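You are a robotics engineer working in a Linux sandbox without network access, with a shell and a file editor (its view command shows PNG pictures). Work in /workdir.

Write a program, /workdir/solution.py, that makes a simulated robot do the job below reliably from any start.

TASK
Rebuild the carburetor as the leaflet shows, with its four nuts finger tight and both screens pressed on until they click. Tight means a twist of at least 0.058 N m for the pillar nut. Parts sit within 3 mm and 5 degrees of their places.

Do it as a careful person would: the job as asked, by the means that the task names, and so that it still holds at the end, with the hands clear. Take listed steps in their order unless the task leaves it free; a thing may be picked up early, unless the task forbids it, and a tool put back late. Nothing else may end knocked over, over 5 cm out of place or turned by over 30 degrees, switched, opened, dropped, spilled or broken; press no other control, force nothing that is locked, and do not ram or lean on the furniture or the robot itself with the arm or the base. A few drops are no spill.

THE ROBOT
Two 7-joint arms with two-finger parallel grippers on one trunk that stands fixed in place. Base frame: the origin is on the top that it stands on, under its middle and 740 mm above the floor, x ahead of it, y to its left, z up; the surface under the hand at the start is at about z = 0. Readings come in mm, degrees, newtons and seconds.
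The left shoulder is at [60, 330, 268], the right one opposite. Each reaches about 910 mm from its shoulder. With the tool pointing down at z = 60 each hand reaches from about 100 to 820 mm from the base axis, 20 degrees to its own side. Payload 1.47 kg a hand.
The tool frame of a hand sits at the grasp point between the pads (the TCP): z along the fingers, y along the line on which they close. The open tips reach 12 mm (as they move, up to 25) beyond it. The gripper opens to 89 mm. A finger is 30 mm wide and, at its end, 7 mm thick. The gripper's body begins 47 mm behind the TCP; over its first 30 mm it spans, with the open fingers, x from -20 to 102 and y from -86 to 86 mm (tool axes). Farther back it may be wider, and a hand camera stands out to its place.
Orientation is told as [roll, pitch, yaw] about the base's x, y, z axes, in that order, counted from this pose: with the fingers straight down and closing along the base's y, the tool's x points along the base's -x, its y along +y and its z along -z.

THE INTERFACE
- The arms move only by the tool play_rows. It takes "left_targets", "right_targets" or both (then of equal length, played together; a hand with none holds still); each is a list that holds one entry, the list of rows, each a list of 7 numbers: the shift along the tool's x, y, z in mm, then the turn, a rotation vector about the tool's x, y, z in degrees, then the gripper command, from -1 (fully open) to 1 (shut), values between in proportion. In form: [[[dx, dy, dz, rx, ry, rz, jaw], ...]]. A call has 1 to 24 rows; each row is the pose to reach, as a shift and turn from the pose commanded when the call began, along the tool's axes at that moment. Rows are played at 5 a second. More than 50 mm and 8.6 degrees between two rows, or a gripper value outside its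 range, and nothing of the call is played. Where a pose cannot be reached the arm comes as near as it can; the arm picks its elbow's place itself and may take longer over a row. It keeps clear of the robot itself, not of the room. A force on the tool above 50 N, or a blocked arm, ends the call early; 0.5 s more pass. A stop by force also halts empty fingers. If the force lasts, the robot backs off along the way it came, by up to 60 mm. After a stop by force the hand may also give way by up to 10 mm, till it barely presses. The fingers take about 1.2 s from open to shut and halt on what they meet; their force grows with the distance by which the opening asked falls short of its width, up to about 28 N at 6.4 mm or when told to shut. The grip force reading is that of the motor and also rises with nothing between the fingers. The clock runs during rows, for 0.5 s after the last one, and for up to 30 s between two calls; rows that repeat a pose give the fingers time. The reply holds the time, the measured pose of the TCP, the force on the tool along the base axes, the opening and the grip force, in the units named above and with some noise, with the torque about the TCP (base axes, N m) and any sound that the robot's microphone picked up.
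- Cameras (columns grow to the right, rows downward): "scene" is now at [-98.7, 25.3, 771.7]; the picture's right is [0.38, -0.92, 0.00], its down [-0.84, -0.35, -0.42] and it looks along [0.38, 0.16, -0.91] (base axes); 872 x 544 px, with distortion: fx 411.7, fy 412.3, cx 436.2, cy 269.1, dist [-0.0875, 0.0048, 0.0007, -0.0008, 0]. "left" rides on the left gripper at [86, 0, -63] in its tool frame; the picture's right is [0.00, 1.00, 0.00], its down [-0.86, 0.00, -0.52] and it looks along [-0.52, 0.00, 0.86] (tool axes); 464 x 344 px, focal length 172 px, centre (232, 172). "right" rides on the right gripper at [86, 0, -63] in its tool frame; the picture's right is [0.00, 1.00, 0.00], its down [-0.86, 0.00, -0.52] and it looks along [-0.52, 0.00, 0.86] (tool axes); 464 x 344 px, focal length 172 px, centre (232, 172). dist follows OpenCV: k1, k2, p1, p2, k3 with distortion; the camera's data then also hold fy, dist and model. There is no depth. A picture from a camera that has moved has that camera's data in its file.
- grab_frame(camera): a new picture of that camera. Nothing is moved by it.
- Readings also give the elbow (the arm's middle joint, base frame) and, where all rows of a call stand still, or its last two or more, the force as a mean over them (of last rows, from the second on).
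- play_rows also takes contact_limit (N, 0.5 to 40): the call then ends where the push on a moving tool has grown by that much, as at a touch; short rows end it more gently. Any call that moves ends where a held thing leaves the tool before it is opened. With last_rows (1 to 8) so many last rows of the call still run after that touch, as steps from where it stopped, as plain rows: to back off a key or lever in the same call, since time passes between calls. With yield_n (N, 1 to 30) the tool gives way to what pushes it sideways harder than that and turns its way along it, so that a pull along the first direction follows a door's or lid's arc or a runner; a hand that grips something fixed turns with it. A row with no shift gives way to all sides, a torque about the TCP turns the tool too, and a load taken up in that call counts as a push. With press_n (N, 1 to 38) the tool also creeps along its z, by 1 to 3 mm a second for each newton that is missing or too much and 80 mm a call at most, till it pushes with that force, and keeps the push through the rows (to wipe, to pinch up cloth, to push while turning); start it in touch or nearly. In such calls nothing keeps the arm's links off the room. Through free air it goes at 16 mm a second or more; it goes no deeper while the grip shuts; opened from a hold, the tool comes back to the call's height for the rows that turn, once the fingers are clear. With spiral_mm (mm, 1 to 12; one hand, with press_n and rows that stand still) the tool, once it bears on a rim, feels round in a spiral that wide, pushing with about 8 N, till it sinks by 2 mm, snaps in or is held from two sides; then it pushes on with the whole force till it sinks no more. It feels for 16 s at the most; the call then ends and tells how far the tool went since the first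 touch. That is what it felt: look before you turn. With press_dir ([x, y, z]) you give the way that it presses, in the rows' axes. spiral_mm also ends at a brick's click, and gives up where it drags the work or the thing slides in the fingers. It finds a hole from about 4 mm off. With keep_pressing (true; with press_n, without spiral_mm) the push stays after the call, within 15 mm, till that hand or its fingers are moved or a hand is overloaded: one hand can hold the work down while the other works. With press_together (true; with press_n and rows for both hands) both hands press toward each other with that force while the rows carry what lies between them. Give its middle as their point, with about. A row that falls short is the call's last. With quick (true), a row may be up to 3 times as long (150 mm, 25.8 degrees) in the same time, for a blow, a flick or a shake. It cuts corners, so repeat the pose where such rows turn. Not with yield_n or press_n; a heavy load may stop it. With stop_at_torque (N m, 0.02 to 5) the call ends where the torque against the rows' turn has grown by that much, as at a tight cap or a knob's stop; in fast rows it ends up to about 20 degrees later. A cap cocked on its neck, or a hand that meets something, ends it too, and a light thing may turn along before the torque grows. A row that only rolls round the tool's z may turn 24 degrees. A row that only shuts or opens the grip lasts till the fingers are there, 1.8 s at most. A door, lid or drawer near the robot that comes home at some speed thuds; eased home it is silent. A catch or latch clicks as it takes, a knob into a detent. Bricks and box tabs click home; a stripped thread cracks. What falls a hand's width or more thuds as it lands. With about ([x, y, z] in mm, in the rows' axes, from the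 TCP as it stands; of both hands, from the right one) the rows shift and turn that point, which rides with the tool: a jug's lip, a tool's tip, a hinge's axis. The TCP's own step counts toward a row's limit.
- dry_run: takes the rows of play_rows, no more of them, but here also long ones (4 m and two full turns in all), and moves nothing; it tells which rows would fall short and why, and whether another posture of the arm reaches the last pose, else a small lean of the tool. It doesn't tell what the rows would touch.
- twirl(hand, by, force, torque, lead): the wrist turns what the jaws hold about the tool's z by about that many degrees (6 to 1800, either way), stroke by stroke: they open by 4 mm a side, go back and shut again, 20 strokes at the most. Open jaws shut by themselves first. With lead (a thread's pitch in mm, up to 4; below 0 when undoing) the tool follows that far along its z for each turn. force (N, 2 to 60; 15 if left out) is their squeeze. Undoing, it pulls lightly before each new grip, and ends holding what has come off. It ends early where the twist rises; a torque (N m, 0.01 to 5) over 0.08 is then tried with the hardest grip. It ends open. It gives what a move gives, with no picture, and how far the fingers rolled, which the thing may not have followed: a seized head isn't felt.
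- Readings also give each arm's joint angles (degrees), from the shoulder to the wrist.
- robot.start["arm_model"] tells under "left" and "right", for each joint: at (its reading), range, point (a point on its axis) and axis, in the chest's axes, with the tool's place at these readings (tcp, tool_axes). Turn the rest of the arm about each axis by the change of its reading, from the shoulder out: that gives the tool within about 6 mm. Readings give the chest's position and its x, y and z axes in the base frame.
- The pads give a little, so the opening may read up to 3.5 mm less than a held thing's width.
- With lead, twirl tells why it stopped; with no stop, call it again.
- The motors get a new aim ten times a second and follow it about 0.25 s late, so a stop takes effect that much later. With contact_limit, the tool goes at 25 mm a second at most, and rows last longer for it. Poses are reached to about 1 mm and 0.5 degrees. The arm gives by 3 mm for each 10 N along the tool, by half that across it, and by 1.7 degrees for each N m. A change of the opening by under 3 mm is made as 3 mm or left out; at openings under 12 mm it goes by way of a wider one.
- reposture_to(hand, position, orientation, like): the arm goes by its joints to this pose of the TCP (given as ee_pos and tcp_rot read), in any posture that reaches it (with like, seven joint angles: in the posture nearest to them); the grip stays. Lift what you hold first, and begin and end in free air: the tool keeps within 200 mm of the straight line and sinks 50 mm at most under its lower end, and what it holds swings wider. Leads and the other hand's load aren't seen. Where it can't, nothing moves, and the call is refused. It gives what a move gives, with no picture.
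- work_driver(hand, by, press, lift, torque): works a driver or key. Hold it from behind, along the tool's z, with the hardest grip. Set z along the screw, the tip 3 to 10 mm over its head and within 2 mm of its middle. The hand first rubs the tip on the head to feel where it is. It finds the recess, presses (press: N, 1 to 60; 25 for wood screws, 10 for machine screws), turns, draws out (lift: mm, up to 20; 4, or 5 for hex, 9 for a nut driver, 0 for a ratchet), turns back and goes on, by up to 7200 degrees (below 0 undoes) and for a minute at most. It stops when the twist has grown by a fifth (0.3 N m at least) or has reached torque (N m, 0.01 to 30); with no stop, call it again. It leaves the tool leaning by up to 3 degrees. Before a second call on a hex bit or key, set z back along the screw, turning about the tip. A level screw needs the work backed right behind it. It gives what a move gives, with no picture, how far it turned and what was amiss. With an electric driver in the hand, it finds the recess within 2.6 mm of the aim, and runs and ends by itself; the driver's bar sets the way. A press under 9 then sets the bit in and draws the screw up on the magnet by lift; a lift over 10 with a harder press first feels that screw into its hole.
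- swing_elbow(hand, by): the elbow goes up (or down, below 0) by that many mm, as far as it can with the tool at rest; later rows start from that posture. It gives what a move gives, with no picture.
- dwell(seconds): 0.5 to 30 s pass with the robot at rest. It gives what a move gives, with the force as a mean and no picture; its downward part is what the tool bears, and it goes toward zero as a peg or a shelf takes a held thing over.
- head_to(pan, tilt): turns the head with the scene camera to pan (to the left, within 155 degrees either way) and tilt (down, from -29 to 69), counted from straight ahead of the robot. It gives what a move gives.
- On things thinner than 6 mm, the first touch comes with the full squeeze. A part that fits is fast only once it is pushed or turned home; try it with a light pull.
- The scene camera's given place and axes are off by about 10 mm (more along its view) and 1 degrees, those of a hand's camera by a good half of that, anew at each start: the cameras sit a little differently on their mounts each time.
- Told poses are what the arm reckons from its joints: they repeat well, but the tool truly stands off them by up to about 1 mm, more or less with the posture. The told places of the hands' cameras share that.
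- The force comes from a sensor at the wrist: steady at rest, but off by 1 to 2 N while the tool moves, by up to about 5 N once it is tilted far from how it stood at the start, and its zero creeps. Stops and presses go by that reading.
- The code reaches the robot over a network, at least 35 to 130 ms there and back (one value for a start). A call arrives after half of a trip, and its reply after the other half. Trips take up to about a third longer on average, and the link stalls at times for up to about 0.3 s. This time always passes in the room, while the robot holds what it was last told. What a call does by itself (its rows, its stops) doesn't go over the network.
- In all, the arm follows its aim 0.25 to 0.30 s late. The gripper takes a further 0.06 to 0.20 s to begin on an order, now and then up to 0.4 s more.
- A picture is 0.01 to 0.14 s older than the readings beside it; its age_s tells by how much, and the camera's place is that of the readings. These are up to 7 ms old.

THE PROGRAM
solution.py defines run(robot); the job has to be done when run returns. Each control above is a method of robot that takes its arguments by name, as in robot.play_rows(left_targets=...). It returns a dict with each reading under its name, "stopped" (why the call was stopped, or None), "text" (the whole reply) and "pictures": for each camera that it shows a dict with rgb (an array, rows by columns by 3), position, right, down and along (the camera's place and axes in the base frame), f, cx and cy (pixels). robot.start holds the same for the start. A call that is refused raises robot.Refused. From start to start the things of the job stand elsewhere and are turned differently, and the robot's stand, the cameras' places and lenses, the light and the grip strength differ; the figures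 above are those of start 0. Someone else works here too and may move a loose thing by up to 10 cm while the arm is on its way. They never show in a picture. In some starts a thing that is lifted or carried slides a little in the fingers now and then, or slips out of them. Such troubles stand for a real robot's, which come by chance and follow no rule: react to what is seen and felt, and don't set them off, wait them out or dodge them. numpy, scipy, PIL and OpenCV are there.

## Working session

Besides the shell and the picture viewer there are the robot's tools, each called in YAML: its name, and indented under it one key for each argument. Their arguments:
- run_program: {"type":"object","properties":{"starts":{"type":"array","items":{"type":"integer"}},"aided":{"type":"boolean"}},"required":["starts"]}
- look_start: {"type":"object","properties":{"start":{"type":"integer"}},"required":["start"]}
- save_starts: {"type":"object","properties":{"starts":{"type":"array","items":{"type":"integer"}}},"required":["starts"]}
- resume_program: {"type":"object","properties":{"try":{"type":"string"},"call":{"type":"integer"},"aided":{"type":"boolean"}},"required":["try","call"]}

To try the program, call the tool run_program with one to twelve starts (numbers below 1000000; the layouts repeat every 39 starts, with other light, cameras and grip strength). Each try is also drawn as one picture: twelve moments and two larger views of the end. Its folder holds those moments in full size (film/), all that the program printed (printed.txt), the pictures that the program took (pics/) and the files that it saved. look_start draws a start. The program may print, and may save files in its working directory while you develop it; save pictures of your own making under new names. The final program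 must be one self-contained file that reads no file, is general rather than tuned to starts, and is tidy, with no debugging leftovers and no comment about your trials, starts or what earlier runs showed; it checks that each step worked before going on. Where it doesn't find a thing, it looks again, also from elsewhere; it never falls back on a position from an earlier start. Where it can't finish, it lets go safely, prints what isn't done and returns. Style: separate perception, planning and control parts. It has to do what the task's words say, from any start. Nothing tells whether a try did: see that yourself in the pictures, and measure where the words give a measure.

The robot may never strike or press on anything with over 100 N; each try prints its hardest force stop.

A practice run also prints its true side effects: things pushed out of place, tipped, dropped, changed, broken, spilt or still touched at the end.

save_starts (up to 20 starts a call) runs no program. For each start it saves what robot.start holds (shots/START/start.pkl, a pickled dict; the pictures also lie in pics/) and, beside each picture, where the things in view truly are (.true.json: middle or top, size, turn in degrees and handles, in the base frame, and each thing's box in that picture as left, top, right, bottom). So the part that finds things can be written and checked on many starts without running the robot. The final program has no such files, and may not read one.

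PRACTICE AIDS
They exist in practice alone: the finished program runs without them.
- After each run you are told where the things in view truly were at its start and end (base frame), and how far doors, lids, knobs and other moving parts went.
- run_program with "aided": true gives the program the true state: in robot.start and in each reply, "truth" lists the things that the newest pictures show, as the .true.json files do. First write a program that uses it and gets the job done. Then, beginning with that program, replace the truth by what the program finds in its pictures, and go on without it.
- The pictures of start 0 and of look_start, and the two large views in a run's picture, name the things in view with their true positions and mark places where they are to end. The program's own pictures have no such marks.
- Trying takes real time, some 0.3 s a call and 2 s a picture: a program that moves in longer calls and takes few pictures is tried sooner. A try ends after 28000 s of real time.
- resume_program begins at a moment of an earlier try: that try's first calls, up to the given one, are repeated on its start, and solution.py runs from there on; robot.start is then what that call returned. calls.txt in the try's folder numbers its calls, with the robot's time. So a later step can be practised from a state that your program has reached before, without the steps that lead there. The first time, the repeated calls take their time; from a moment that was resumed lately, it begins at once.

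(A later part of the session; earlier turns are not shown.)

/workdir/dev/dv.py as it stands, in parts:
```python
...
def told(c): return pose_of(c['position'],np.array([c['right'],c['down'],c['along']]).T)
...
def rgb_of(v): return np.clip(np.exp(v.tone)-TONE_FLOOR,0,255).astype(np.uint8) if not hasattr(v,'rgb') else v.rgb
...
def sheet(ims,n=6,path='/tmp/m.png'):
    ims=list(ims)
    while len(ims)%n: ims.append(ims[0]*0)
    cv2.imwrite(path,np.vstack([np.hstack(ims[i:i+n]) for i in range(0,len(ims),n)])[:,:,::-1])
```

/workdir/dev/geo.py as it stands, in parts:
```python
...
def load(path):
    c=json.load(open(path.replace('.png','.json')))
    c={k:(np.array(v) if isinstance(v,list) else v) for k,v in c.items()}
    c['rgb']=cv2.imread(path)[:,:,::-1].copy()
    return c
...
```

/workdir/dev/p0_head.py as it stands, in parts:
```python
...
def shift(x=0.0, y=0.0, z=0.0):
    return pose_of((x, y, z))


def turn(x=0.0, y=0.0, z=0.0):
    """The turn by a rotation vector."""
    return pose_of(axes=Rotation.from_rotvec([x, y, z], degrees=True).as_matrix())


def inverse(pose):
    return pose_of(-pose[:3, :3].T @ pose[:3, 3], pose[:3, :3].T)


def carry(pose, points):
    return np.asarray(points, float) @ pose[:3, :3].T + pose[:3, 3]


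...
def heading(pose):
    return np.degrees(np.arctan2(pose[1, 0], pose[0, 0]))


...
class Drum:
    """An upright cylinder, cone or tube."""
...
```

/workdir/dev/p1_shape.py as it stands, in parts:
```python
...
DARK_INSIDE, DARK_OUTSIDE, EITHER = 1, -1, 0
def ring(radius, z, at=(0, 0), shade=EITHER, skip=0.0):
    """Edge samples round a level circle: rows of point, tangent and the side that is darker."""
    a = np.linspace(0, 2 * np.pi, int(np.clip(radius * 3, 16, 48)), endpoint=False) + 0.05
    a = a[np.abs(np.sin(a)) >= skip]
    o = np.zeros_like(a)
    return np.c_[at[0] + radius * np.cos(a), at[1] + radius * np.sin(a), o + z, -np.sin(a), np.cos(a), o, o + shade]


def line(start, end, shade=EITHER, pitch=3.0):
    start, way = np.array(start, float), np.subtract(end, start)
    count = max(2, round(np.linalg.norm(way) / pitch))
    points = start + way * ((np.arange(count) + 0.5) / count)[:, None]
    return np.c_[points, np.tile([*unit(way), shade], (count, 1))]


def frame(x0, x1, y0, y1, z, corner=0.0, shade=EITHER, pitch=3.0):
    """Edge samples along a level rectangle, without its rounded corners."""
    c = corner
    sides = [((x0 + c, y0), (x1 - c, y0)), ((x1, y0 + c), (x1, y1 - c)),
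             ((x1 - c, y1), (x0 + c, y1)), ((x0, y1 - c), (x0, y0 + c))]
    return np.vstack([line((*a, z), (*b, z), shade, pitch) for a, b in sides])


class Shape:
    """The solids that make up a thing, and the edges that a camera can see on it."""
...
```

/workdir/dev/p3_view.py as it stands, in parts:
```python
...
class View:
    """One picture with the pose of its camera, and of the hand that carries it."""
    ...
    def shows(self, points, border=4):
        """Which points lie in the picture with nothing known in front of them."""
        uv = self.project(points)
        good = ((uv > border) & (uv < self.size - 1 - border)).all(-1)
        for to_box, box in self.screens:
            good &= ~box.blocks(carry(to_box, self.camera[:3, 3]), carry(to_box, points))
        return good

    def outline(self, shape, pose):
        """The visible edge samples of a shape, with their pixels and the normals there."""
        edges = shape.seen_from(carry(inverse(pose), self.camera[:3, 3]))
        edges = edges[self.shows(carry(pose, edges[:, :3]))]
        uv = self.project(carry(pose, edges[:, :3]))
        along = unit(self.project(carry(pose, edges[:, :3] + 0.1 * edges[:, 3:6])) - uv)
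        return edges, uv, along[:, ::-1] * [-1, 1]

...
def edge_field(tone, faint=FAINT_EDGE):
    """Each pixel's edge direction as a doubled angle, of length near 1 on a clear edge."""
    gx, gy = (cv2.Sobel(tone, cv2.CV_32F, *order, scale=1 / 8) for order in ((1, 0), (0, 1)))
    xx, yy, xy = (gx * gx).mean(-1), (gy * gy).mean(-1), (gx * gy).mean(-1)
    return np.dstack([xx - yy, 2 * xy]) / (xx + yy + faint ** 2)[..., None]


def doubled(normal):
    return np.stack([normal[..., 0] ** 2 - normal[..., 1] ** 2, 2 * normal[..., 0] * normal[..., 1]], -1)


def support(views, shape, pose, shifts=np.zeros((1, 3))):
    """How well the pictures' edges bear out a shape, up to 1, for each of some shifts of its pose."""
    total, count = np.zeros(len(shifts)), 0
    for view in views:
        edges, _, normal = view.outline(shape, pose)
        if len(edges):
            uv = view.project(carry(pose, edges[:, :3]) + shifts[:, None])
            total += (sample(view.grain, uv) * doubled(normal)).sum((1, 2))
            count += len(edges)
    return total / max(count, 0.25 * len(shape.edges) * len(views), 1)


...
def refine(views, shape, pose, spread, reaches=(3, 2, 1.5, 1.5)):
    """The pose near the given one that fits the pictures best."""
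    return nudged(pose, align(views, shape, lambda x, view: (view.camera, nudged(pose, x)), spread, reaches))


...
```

View /tmp/m.png

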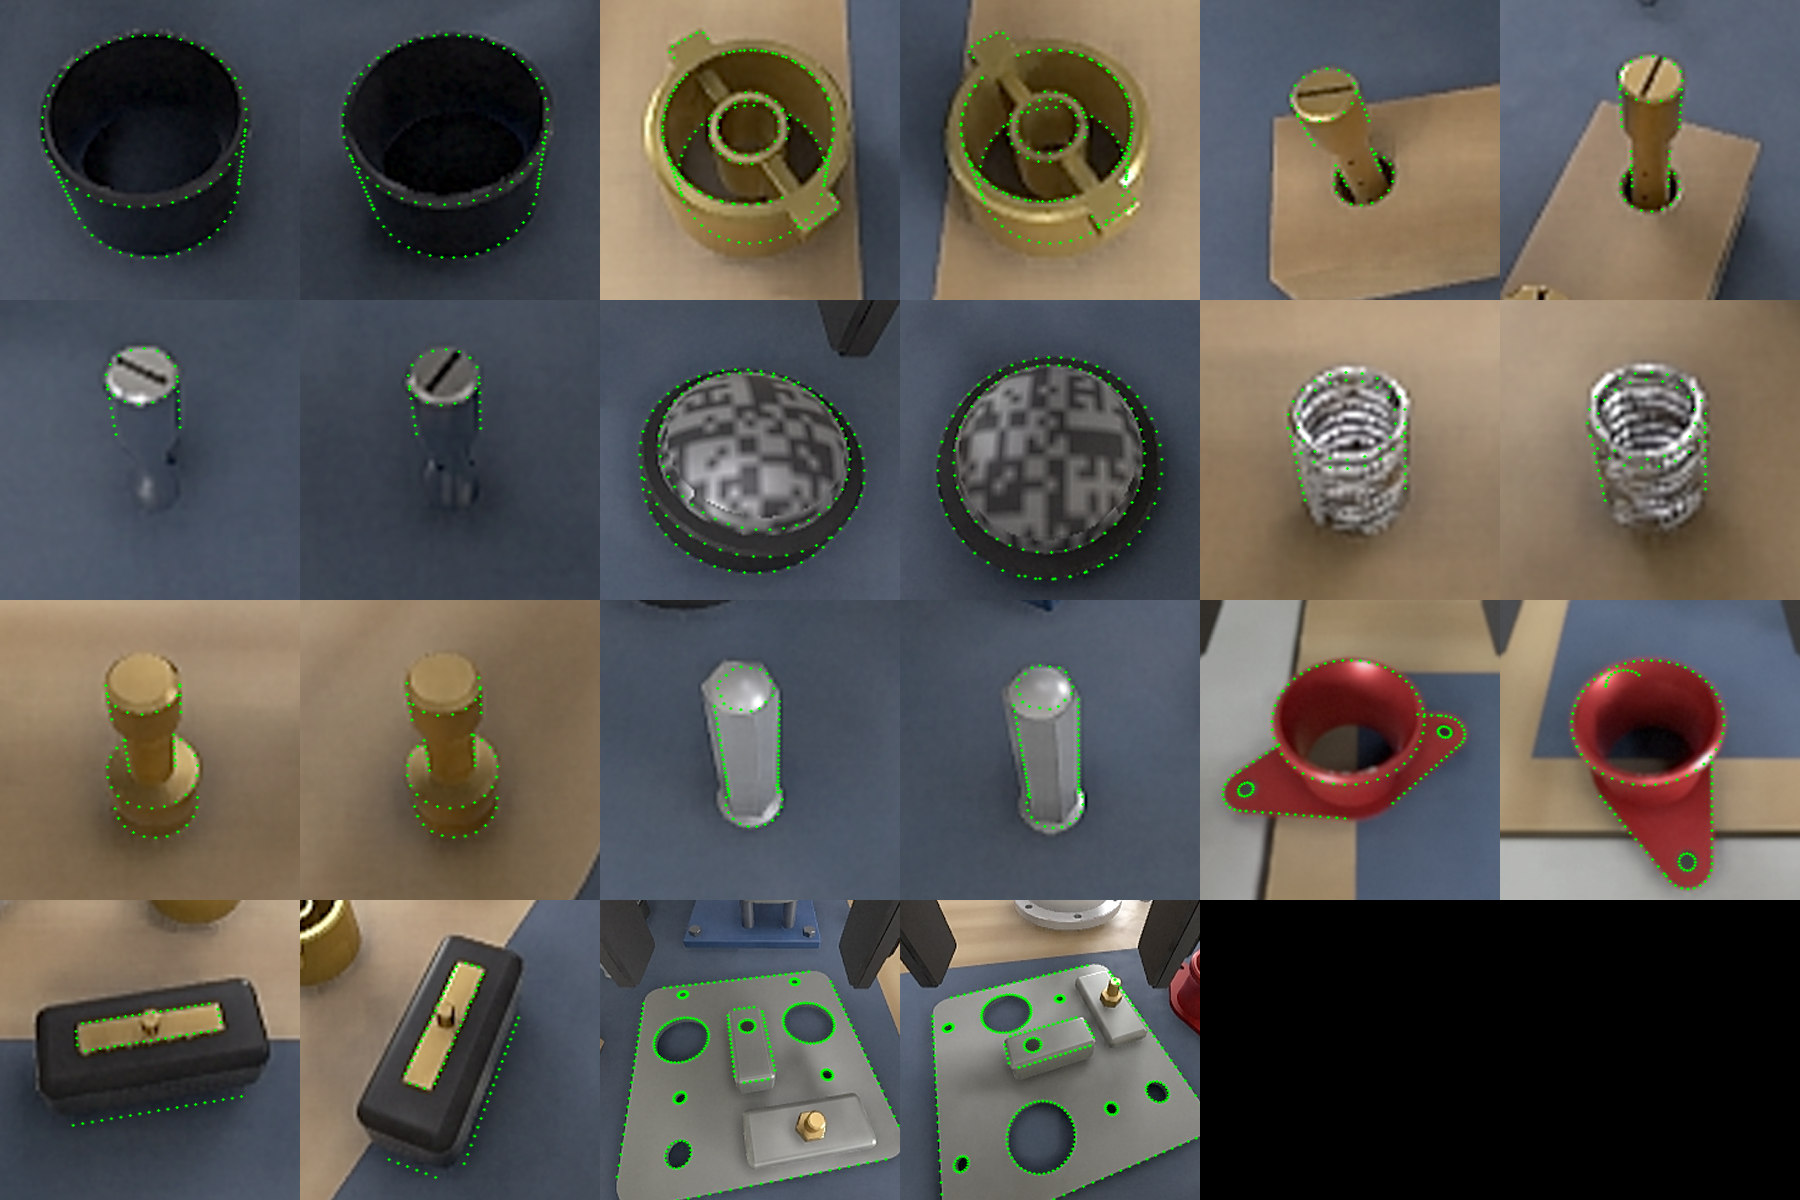

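```bash
cd /workdir/dev; cat >> p1_shape.py <<'E'
# The body's frame lies on its top face between the barrels, with x toward the float chamber.
DECK = 118.0
BARRELS = [(0, 45), (0, -45)]
MAIN_WELLS = [(17, 10.5), (17, -10.5)]
IDLE_WELLS = [(-14, 10.5), (-14, -10.5)]
PUMP_WELL = (72, -45)
CHAMBER = (70.2, 23)
STUDS = [(42, 45), (42, -45), (-42, 45), (-42, -45)]
STUD_TOP = 18.0
COVER_THICK = 6.0
FLANGE_THICK = 5.0


def body_shape():
    edges = [frame(-52, 92, -74, 74, 0, 13, pitch=5), frame(54.4, 86, -11.8, 57.8, 0, 2, DARK_INSIDE),
             ring(8.4, -1, PUMP_WELL, DARK_INSIDE)]
    edges += [ring(19.2, -1, at, DARK_INSIDE, skip=0.35) for at in BARRELS]
    edges += [ring(5.6, -1, at, DARK_INSIDE) for at in MAIN_WELLS]
    edges += [ring(4.7, -1, at, DARK_INSIDE) for at in IDLE_WELLS]
    return Shape([Drum(3.5, 0, STUD_TOP, at=at) for at in STUDS], edges)


def choke_shape():
    return Shape([Drum(18.3, 0, 26, 16.5)],
                 [ring(18.3, 25.5, shade=DARK_INSIDE), ring(18.3, 0.6, shade=DARK_INSIDE)],
                 [(18.3, 1, 25, DARK_INSIDE)])


def booster_shape():
    edges = [ring(15.6, 24, shade=DARK_INSIDE, skip=0.2), ring(18.3, 23, skip=0.3), ring(18.3, 0.7),
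             ring(7.3, 23, shade=DARK_OUTSIDE, skip=0.35), ring(5.6, 23, shade=DARK_INSIDE)]
    for s in (1, -1):
        edges.append(line((s * 22.8, -3.5, 24), (s * 22.8, 3.5, 24), pitch=1.4))
        for t in (1, -1):
            edges.append(line((s * 19, t * 4, 24), (s * 22.5, t * 4, 24), pitch=1.2))
            edges.append(line((s * 8.5, t * 1.6, 22), (s * 14.5, t * 1.6, 22), pitch=2.0))
    return Shape([Drum(18.3, 0, 23.5, 15.8), Drum(7.2, 4, 22.5, 5.7)], edges, [(18.3, 1, 22, EITHER)])


def emulsion_shape():
    return Shape([Drum(5, 34, 48), Drum(3.5, 6, 35), Drum(5, 0, 6)], [ring(5, 47.6)],
                 [(5, 35, 47, EITHER), (3.5, 21, 31, EITHER)])


def jet_shape():
    return Shape([Drum(4, 15, 28), Drum(2.7, 6, 16), Drum(4, 0, 6)], [ring(4.05, 27.5)], [(4.05, 17, 27, EITHER)])


def float_shape():
    return Shape([Box((-32, -13, 1), (32, 13, 28))],
                 [frame(-19.8, 19.8, -4.1, 4.1, 30, 0.7, DARK_OUTSIDE, 2),
                  frame(-32, 32, -13, 13, 28, 4, DARK_INSIDE, 4), frame(-32, 32, -13, 13, 1.2, 4, DARK_INSIDE, 4)])


def spring_shape():
    return Shape([Drum(7, 0, 19, 6.2)], [ring(7.5, 19.2, shade=DARK_OUTSIDE), ring(5.8, 19.2, shade=DARK_INSIDE)],
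                 [(7.4, 1, 19, EITHER)])


def plunger_shape():
    return Shape([Drum(5.3, 26, 36), Drum(3.8, 0, 30), Drum(7.9, 0, 12)],
                 [ring(5.3, 35.3), ring(7.9, 12), ring(7.9, 0.8)],
                 [(5.3, 27, 35, EITHER), (3.9, 14, 24, EITHER), (7.9, 1, 11, EITHER)])


def cover_shape():
    t = COVER_THICK
    edges = [frame(-52, 92, -74, 74, t, 13, pitch=6), ring(6.5, t, PUMP_WELL, DARK_INSIDE),
             ring(4.9, 24, (10, 0), DARK_INSIDE)]
    edges += [ring(18.2, t, at) for at in BARRELS] + [ring(3.5, t, at, DARK_INSIDE) for at in STUDS]
    return Shape([Box((-52, -74, 0), (92, 74, t)), Box((-6, -11, 0), (46, 11, 24)),
                  Box((56, -10, 0), (84, 56, 14)), Drum(7, 0, 33, at=CHAMBER)], edges)


def trumpet_shape():
    t, edges = FLANGE_THICK, [ring(24.6, 35.3)]
    for s in (1, -1):
        ear = ring(8.5, t, (s * 42, 0))
        edges += [ring(3.2, t, (s * 42, 0)), ear[s * ear[:, 0] > 44]]
        edges += [line((s * 10, k * 22.6, t), (s * 44.5, k * 8.1, t)) for k in (1, -1)]
    return Shape([Drum(20, 0, 22), Drum(20, 22, 35.5, top_radius=24.5), Box((-50, -8, 0), (50, 8, t)),
                  Box((-28, -17, 0), (28, 17, t))], edges)


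def nut_shape():
    corners = [(6.9 * np.cos(a), 6.9 * np.sin(a)) for a in np.radians(np.arange(0, 361, 60))]
    edges = [ring(7.5, 1.5)] + [line((*a, 46), (*b, 46), pitch=1.6) for a, b in zip(corners, corners[1:])]
    edges += [line((*a, 5), (*a, 44), pitch=4) for a in corners[:6]]
    return Shape([Drum(6.2, 0, 46), Drum(5, 46, 49, top_radius=2), Drum(7.4, 0, 1.5)], edges)


def screen_shape():
    return Shape([Drum(28, 0, 12), Drum(23, 12, 15), Drum(22, 15, 21, top_radius=8)],
                 [ring(28, 12, shade=DARK_INSIDE), ring(28, 0.4, shade=DARK_INSIDE), ring(23.1, 15.5, shade=DARK_OUTSIDE)])


BODY = body_shape()


E
cat >> p3_view.py <<'E'
class Chart:
    """A grid on a level plane, onto which pictures are laid."""

    def __init__(self, low, high, pitch):
        self.low, self.pitch = np.array(low, float), pitch
        self.size = tuple(int(n) for n in (np.array(high) - self.low) / pitch + 1)

    def points(self, z=0.0):
        x, y = np.meshgrid(*(self.low[k] + self.pitch * np.arange(self.size[k]) for k in (0, 1)))
        return np.stack([x, y, np.full_like(x, z)], -1)

    def lay(self, view, image, z):
        """An image of that view as it falls on the plane at height z."""
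        plane = np.array([[self.pitch, 0, self.low[0]], [0, self.pitch, self.low[1]], [0, 0, z], [0, 0, 1]])
        return cv2.warpPerspective(image, view.lens @ (inverse(view.camera) @ plane)[:3], self.size,
                                   flags=cv2.INTER_LINEAR | cv2.WARP_INVERSE_MAP, borderMode=cv2.BORDER_REPLICATE)

    def response(self, grain, edges, yaw=0.0):
        """The support of level edges, turned by yaw, for their origin at each grid point."""
        spin = turn(z=yaw)
        cells = np.round(carry(spin, edges[:, :3])[:, :2] / self.pitch).astype(int)
        half = np.abs(cells).max()
        kernel = np.zeros((2 * half + 1, 2 * half + 1, 2), np.float32)
        np.add.at(kernel, (cells[:, 1] + half, cells[:, 0] + half), -doubled(carry(spin, edges[:, 3:6])) / len(edges))
        return sum(cv2.filter2D(grain[..., k], -1, kernel[..., k], borderType=cv2.BORDER_CONSTANT) for k in (0, 1))

    def peaks(self, score, count, spacing):
        """The highest separate maxima, as level places with their cells."""
        score, found = score.copy(), []
        for _ in range(count):
            row, column = np.unravel_index(score.argmax(), score.shape)
            found.append((self.low + self.pitch * np.array([column, row]), (row, column)))
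            cv2.circle(score, (int(column), int(row)), round(spacing / self.pitch), -9.0, -1)
        return found


def spot_body(view):
    """The body's most likely pose in one picture, and its support."""
    chart = Chart((50, -500), (750, 900), 2.0)
    grain = edge_field(cv2.GaussianBlur(chart.lay(view, view.tone, DECK), (0, 0), 0.8), 0.04)
    grain *= view.shows(chart.points(DECK))[..., None]
    yaws = np.arange(-45, 46, 3)
    scores = np.array([chart.response(grain, BODY.edges, yaw) for yaw in yaws])
    (at, cell), = chart.peaks(scores.max(0), 1, 20)
    pose = shift(*at, DECK) @ turn(z=yaws[scores[:, cell[0], cell[1]].argmax()])
    pose = refine([view], BODY, pose, (8, 8, 10, 0, 0, 3), (5, 4, 3, 2, 1.5))
    seen = len(view.outline(BODY, pose)[0]) / len(BODY.edges)
    return pose, support([view], BODY, pose)[0] * min(1.0, seen / 0.7)


E
cat > /tmp/a.py <<'E'
exec(open('dv.py').read())
import time
B={}; ims=[]
for s in range(20):
    d=pickle.load(open(f'../shots/{s}/start.pkl','rb')); o=[]
    for c in ('scene','left','right'):
        pic=d['pictures'][c]; tool=None if c=='scene' else told(pic)@inverse(CAMERA_MOUNT)
        v=View(pic,told(pic),tool,88.8); t=time.time(); p,sc=spot_body(v); o.append((sc,c,p))
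        if c=='scene': vs=v
    print(s,[f"{c} {sc:.2f} {p[:3,3].round()} {heading(p):.1f}" for sc,c,p in o],round(time.time()-t,1))
    sc,c,p=max(o,key=lambda a:a[0])
    if sc>.4: B[s]=p
    if o[0][0]>.4:
        p=o[0][2]; ch=Chart((-330,-700),(450,700),2.5); vs.camera=inverse(p)@vs.camera
        im=ch.lay(vs,rgb_of(vs),-118).transpose(1,0,2)[::-1,::-1].copy()
        im[(450/2.5-np.arange(-300,401,100)/2.5).astype(int),::4]=255; im[::4,(700/2.5-np.arange(-600,601,100)/2.5).astype(int)]=255
        cv2.putText(im,str(s),(5,20),0,.7,(255,0,0),2); ims.append(im)
sheet(ims[:12],3)
import collections
D=collections.defaultdict(list)
for s,p in B.items():
    for t in json.load(open(f'../shots/{s}/pics/000_scene.true.json'))['things']: D[t['name']].append(carry(inverse(p),t['centre'])[:2])
for k,v in D.items(): print(k,np.min(v,0).round(),np.max(v,0).round())
E
time python3 - < /tmp/a.py
```

```text
0 ['scene 0.93 [252.  67. 109.] -0.1', 'left 0.91 [258.  81. 119.] 0.4', 'right 0.54 [254.  84. 128.] -0.4'] 0.7
1 ['scene 0.94 [254.  36. 110.] 0.7', 'left 0.58 [256.  27. 109.] 0.4', 'right 0.96 [250.  21. 118.] 0.7'] 0.8
2 ['scene 0.95 [310.  11. 124.] -0.3', 'left 0.96 [300.  24. 119.] -0.0', 'right 0.97 [306.  25. 121.] 0.4'] 0.8
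3 ['scene 0.94 [302.  34. 116.] -0.1', 'left 0.95 [309.  24. 124.] -0.5', 'right 0.94 [313.  21. 102.] -0.6'] 0.8
4 ['scene 0.94 [286.  38. 101.] 0.1', 'left 0.93 [313.  28. 119.] 0.4', 'right 0.93 [310.  27. 119.] -0.4'] 0.8
5 ['scene 0.94 [282.  67. 120.] -0.0', 'left 0.96 [312.  67. 109.] 0.6', 'right 0.94 [311.  71. 114.] -0.3'] 0.8
6 ['scene 0.84 [254. 282. 119.] -0.5', 'left 0.96 [254. 271. 120.] 0.0', 'right 0.96 [256. 272. 112.] -0.4'] 0.8
7 ['scene 0.94 [263. -29. 117.] -0.7', 'left 0.59 [253. -18. 120.] -0.2', 'right 0.95 [248. -19. 119.] 0.2'] 0.8
8 ['scene 0.95 [306. 124. 106.] -0.4', 'left 0.83 [302. 129. 121.] -0.2', 'right 0.95 [312. 119. 112.] -0.2'] 0.7
9 ['scene 0.94 [258. -24. 110.] -0.6', 'left 0.96 [256. -27. 116.] -0.2', 'right 0.95 [254. -29. 122.] -0.1'] 0.8
10 ['scene 0.94 [303.  31. 110.] -0.0', 'left 0.97 [306.  26. 123.] 0.1', 'right 0.95 [295.  22. 132.] -0.2'] 0.7
11 ['scene 0.28 [282. 422. 120.] 1.1', 'left 0.95 [304. 421. 127.] 0.0', 'right 0.46 [313. 425. 127.] -0.2'] 0.7
12 ['scene 0.96 [307. 215. 123.] -0.4', 'left 0.94 [303. 226. 126.] 0.4', 'right 0.96 [301. 228. 121.] 0.2'] 0.8
13 ['scene 0.94 [289.  11. 129.] -0.2', 'left 0.96 [312.  16. 112.] -0.0', 'right 0.92 [303.  26. 114.] 0.2'] 0.7
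14 ['scene 0.94 [300. 225. 114.] -0.1', 'left 0.78 [306. 224. 119.] -0.0', 'right 0.77 [307. 223. 122.] 0.0'] 0.7
15 ['scene 0.41 [301. 421. 120.] 0.1', 'left 0.89 [303. 430. 126.] -0.7', 'right 0.94 [311. 416. 109.] -0.0'] 0.7
16 ['scene 0.95 [318. 307.  97.] 0.0', 'left 0.94 [298. 326. 118.] -0.1', 'right 0.96 [307. 327. 111.] -0.1'] 0.7
17 ['scene 0.92 [295. 330. 118.] 0.8', 'left 0.95 [301. 326. 122.] -0.1', 'right 0.41 [297. 318. 120.] 0.3'] 0.7
18 ['scene 0.89 [288. 322. 100.] -0.6', 'left 0.94 [312. 323. 100.] 0.2', 'right 0.95 [307. 321. 125.] -0.5'] 0.8
19 ['scene 0.94 [300.  80. 112.] 1.7', 'left 0.96 [301.  73. 121.] 0.0', 'right 0.96 [311.  79. 119.] 0.6'] 0.7
choke tube [-254. -356.] [253.  86.]
booster venturi [-175. -377.] [227. 123.]
emulsion tube [  68. -254.] [197. -77.]
idle jet [-150. -369.] [268.  16.]
fuel float [-190. -365.] [288.  16.]
pump spring [-142. -310.] [251.  80.]
pump plunger [-204. -372.] [270.  26.]
carburetor cover [-173.  170.] [ 29. 257.]
air trumpet [-159.    2.] [319. 410.]
pillar nut [-193.  -79.] [283. 411.]
real	0m43.184s
user	0m42.314s
sys	0m0.211s
```

View /tmp/m.png

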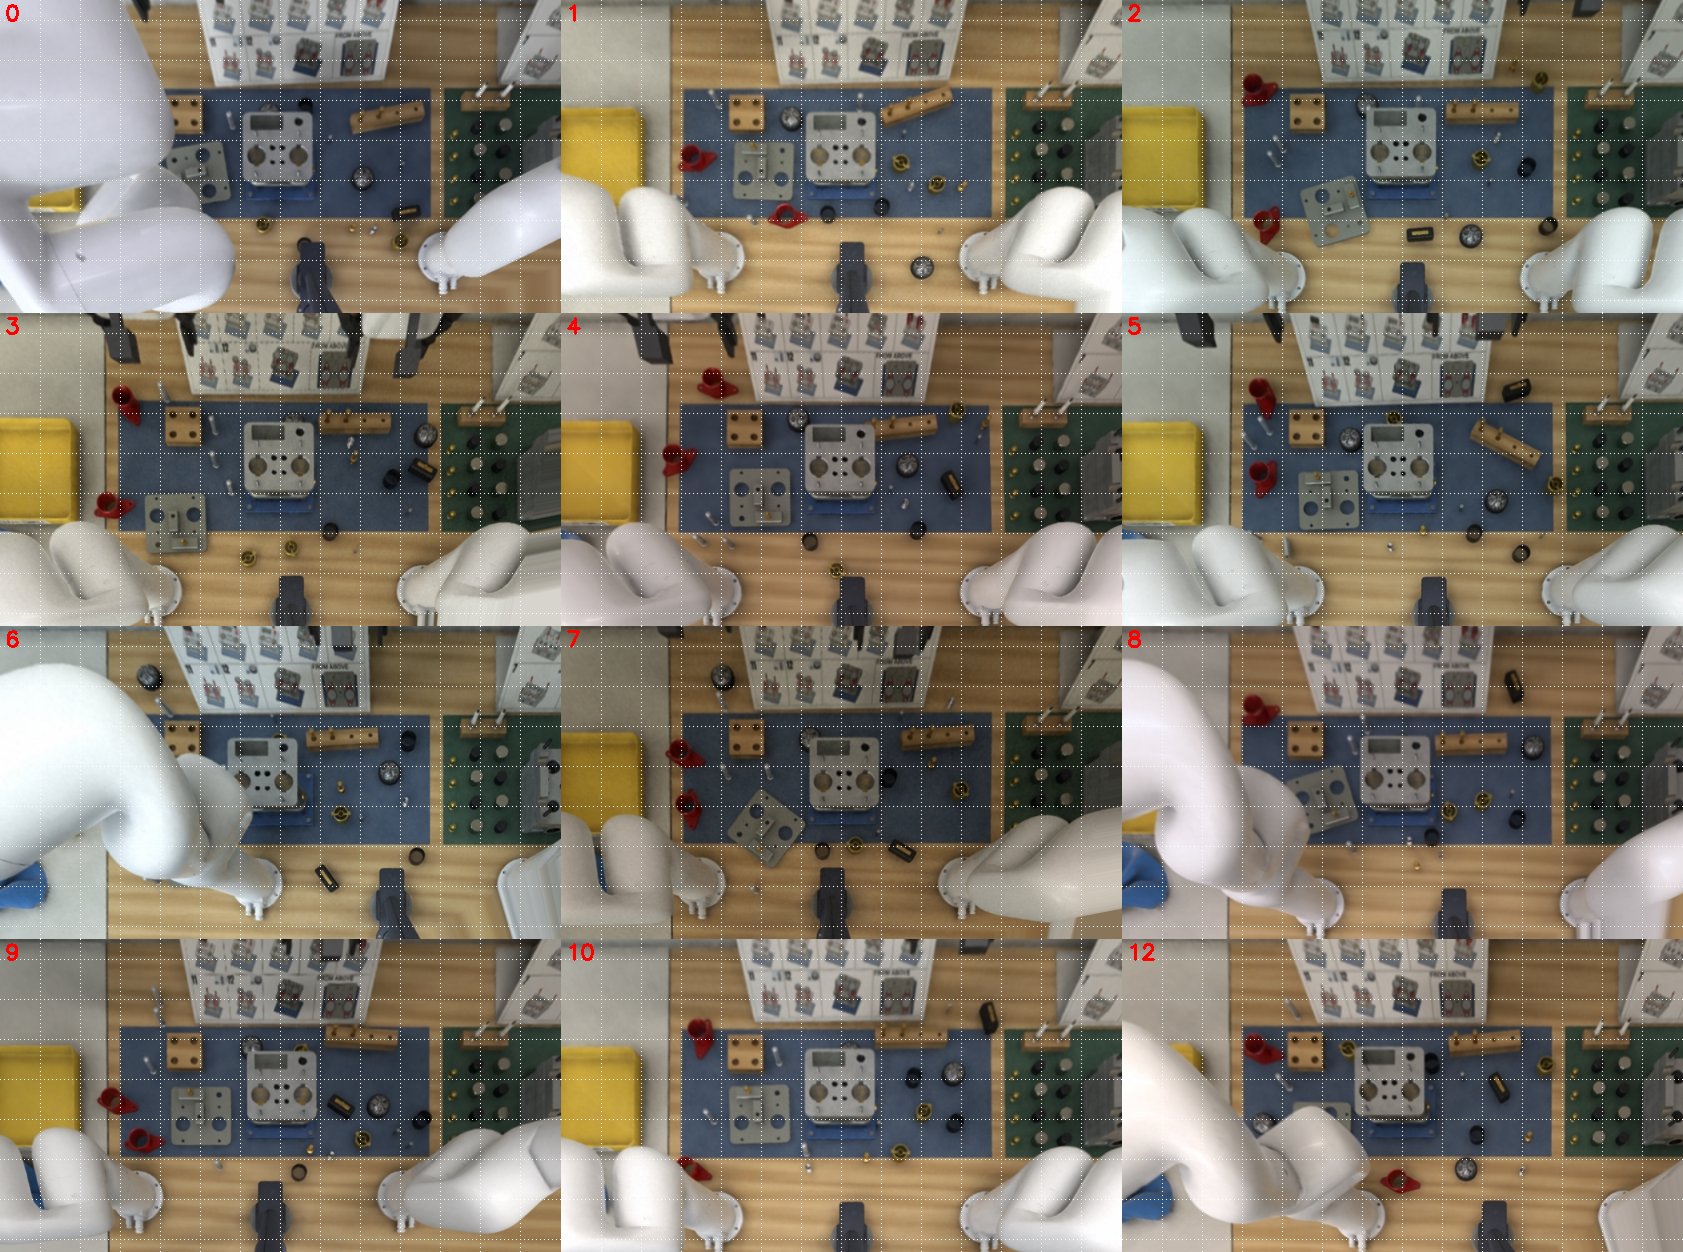

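```bash
cd /workdir; ls -la . dev runs
```

```text
.:
total 40
drwxr-xr-x  7 agent agent 4096 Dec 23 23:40 .
drwxr-xr-x 22 root  root  4096 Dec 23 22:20 ..
drwxr-xr-x  2 agent agent 4096 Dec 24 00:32 dev
drwxr-xr-x  2 agent agent 4096 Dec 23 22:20 pics
drwxr-xr-x  8 agent agent 4096 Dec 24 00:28 runs
drwxr-xr-x 22 agent agent 4096 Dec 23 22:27 shots
-rw-r--r--  1 agent agent 6775 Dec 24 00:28 solution.py
drwxr-xr-x  3 agent agent 4096 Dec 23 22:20 start0

dev:
total 56
drwxr-xr-x 2 agent agent 4096 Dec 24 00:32 .
drwxr-xr-x 7 agent agent 4096 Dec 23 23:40 ..
-rw-r--r-- 1 agent agent 1265 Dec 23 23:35 base0.py
-rw-r--r-- 1 agent agent 1543 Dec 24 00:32 dv.py
-rw-r--r-- 1 agent agent 1121 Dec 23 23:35 geo.py
-rw-r--r-- 1 agent agent 1644 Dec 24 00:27 ik.py
-rw-r--r-- 1 agent agent 1293 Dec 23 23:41 kin0.py
-rw-r--r-- 1 agent agent 3411 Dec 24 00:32 p0_head.py
-rw-r--r-- 1 agent agent 6664 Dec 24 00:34 p1_shape.py
-rw-r--r-- 1 agent agent  812 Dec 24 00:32 p2_hand.py
-rw-r--r-- 1 agent agent 9745 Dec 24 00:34 p3_view.py

runs:
total 32
drwxr-xr-x 8 agent agent 4096 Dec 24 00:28 .
drwxr-xr-x 7 agent agent 4096 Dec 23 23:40 ..
drwxr-xr-x 3 agent agent 4096 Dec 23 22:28 002_start1
drwxr-xr-x 4 agent agent 4096 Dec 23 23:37 003_start0
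drwxr-xr-x 4 agent agent 4096 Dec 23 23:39 004_start0
drwxr-xr-x 4 agent agent 4096 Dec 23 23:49 005_start0
drwxr-xr-x 4 agent agent 4096 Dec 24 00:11 006_start0
drwxr-xr-x 4 agent agent 4096 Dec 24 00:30 007_start0
```

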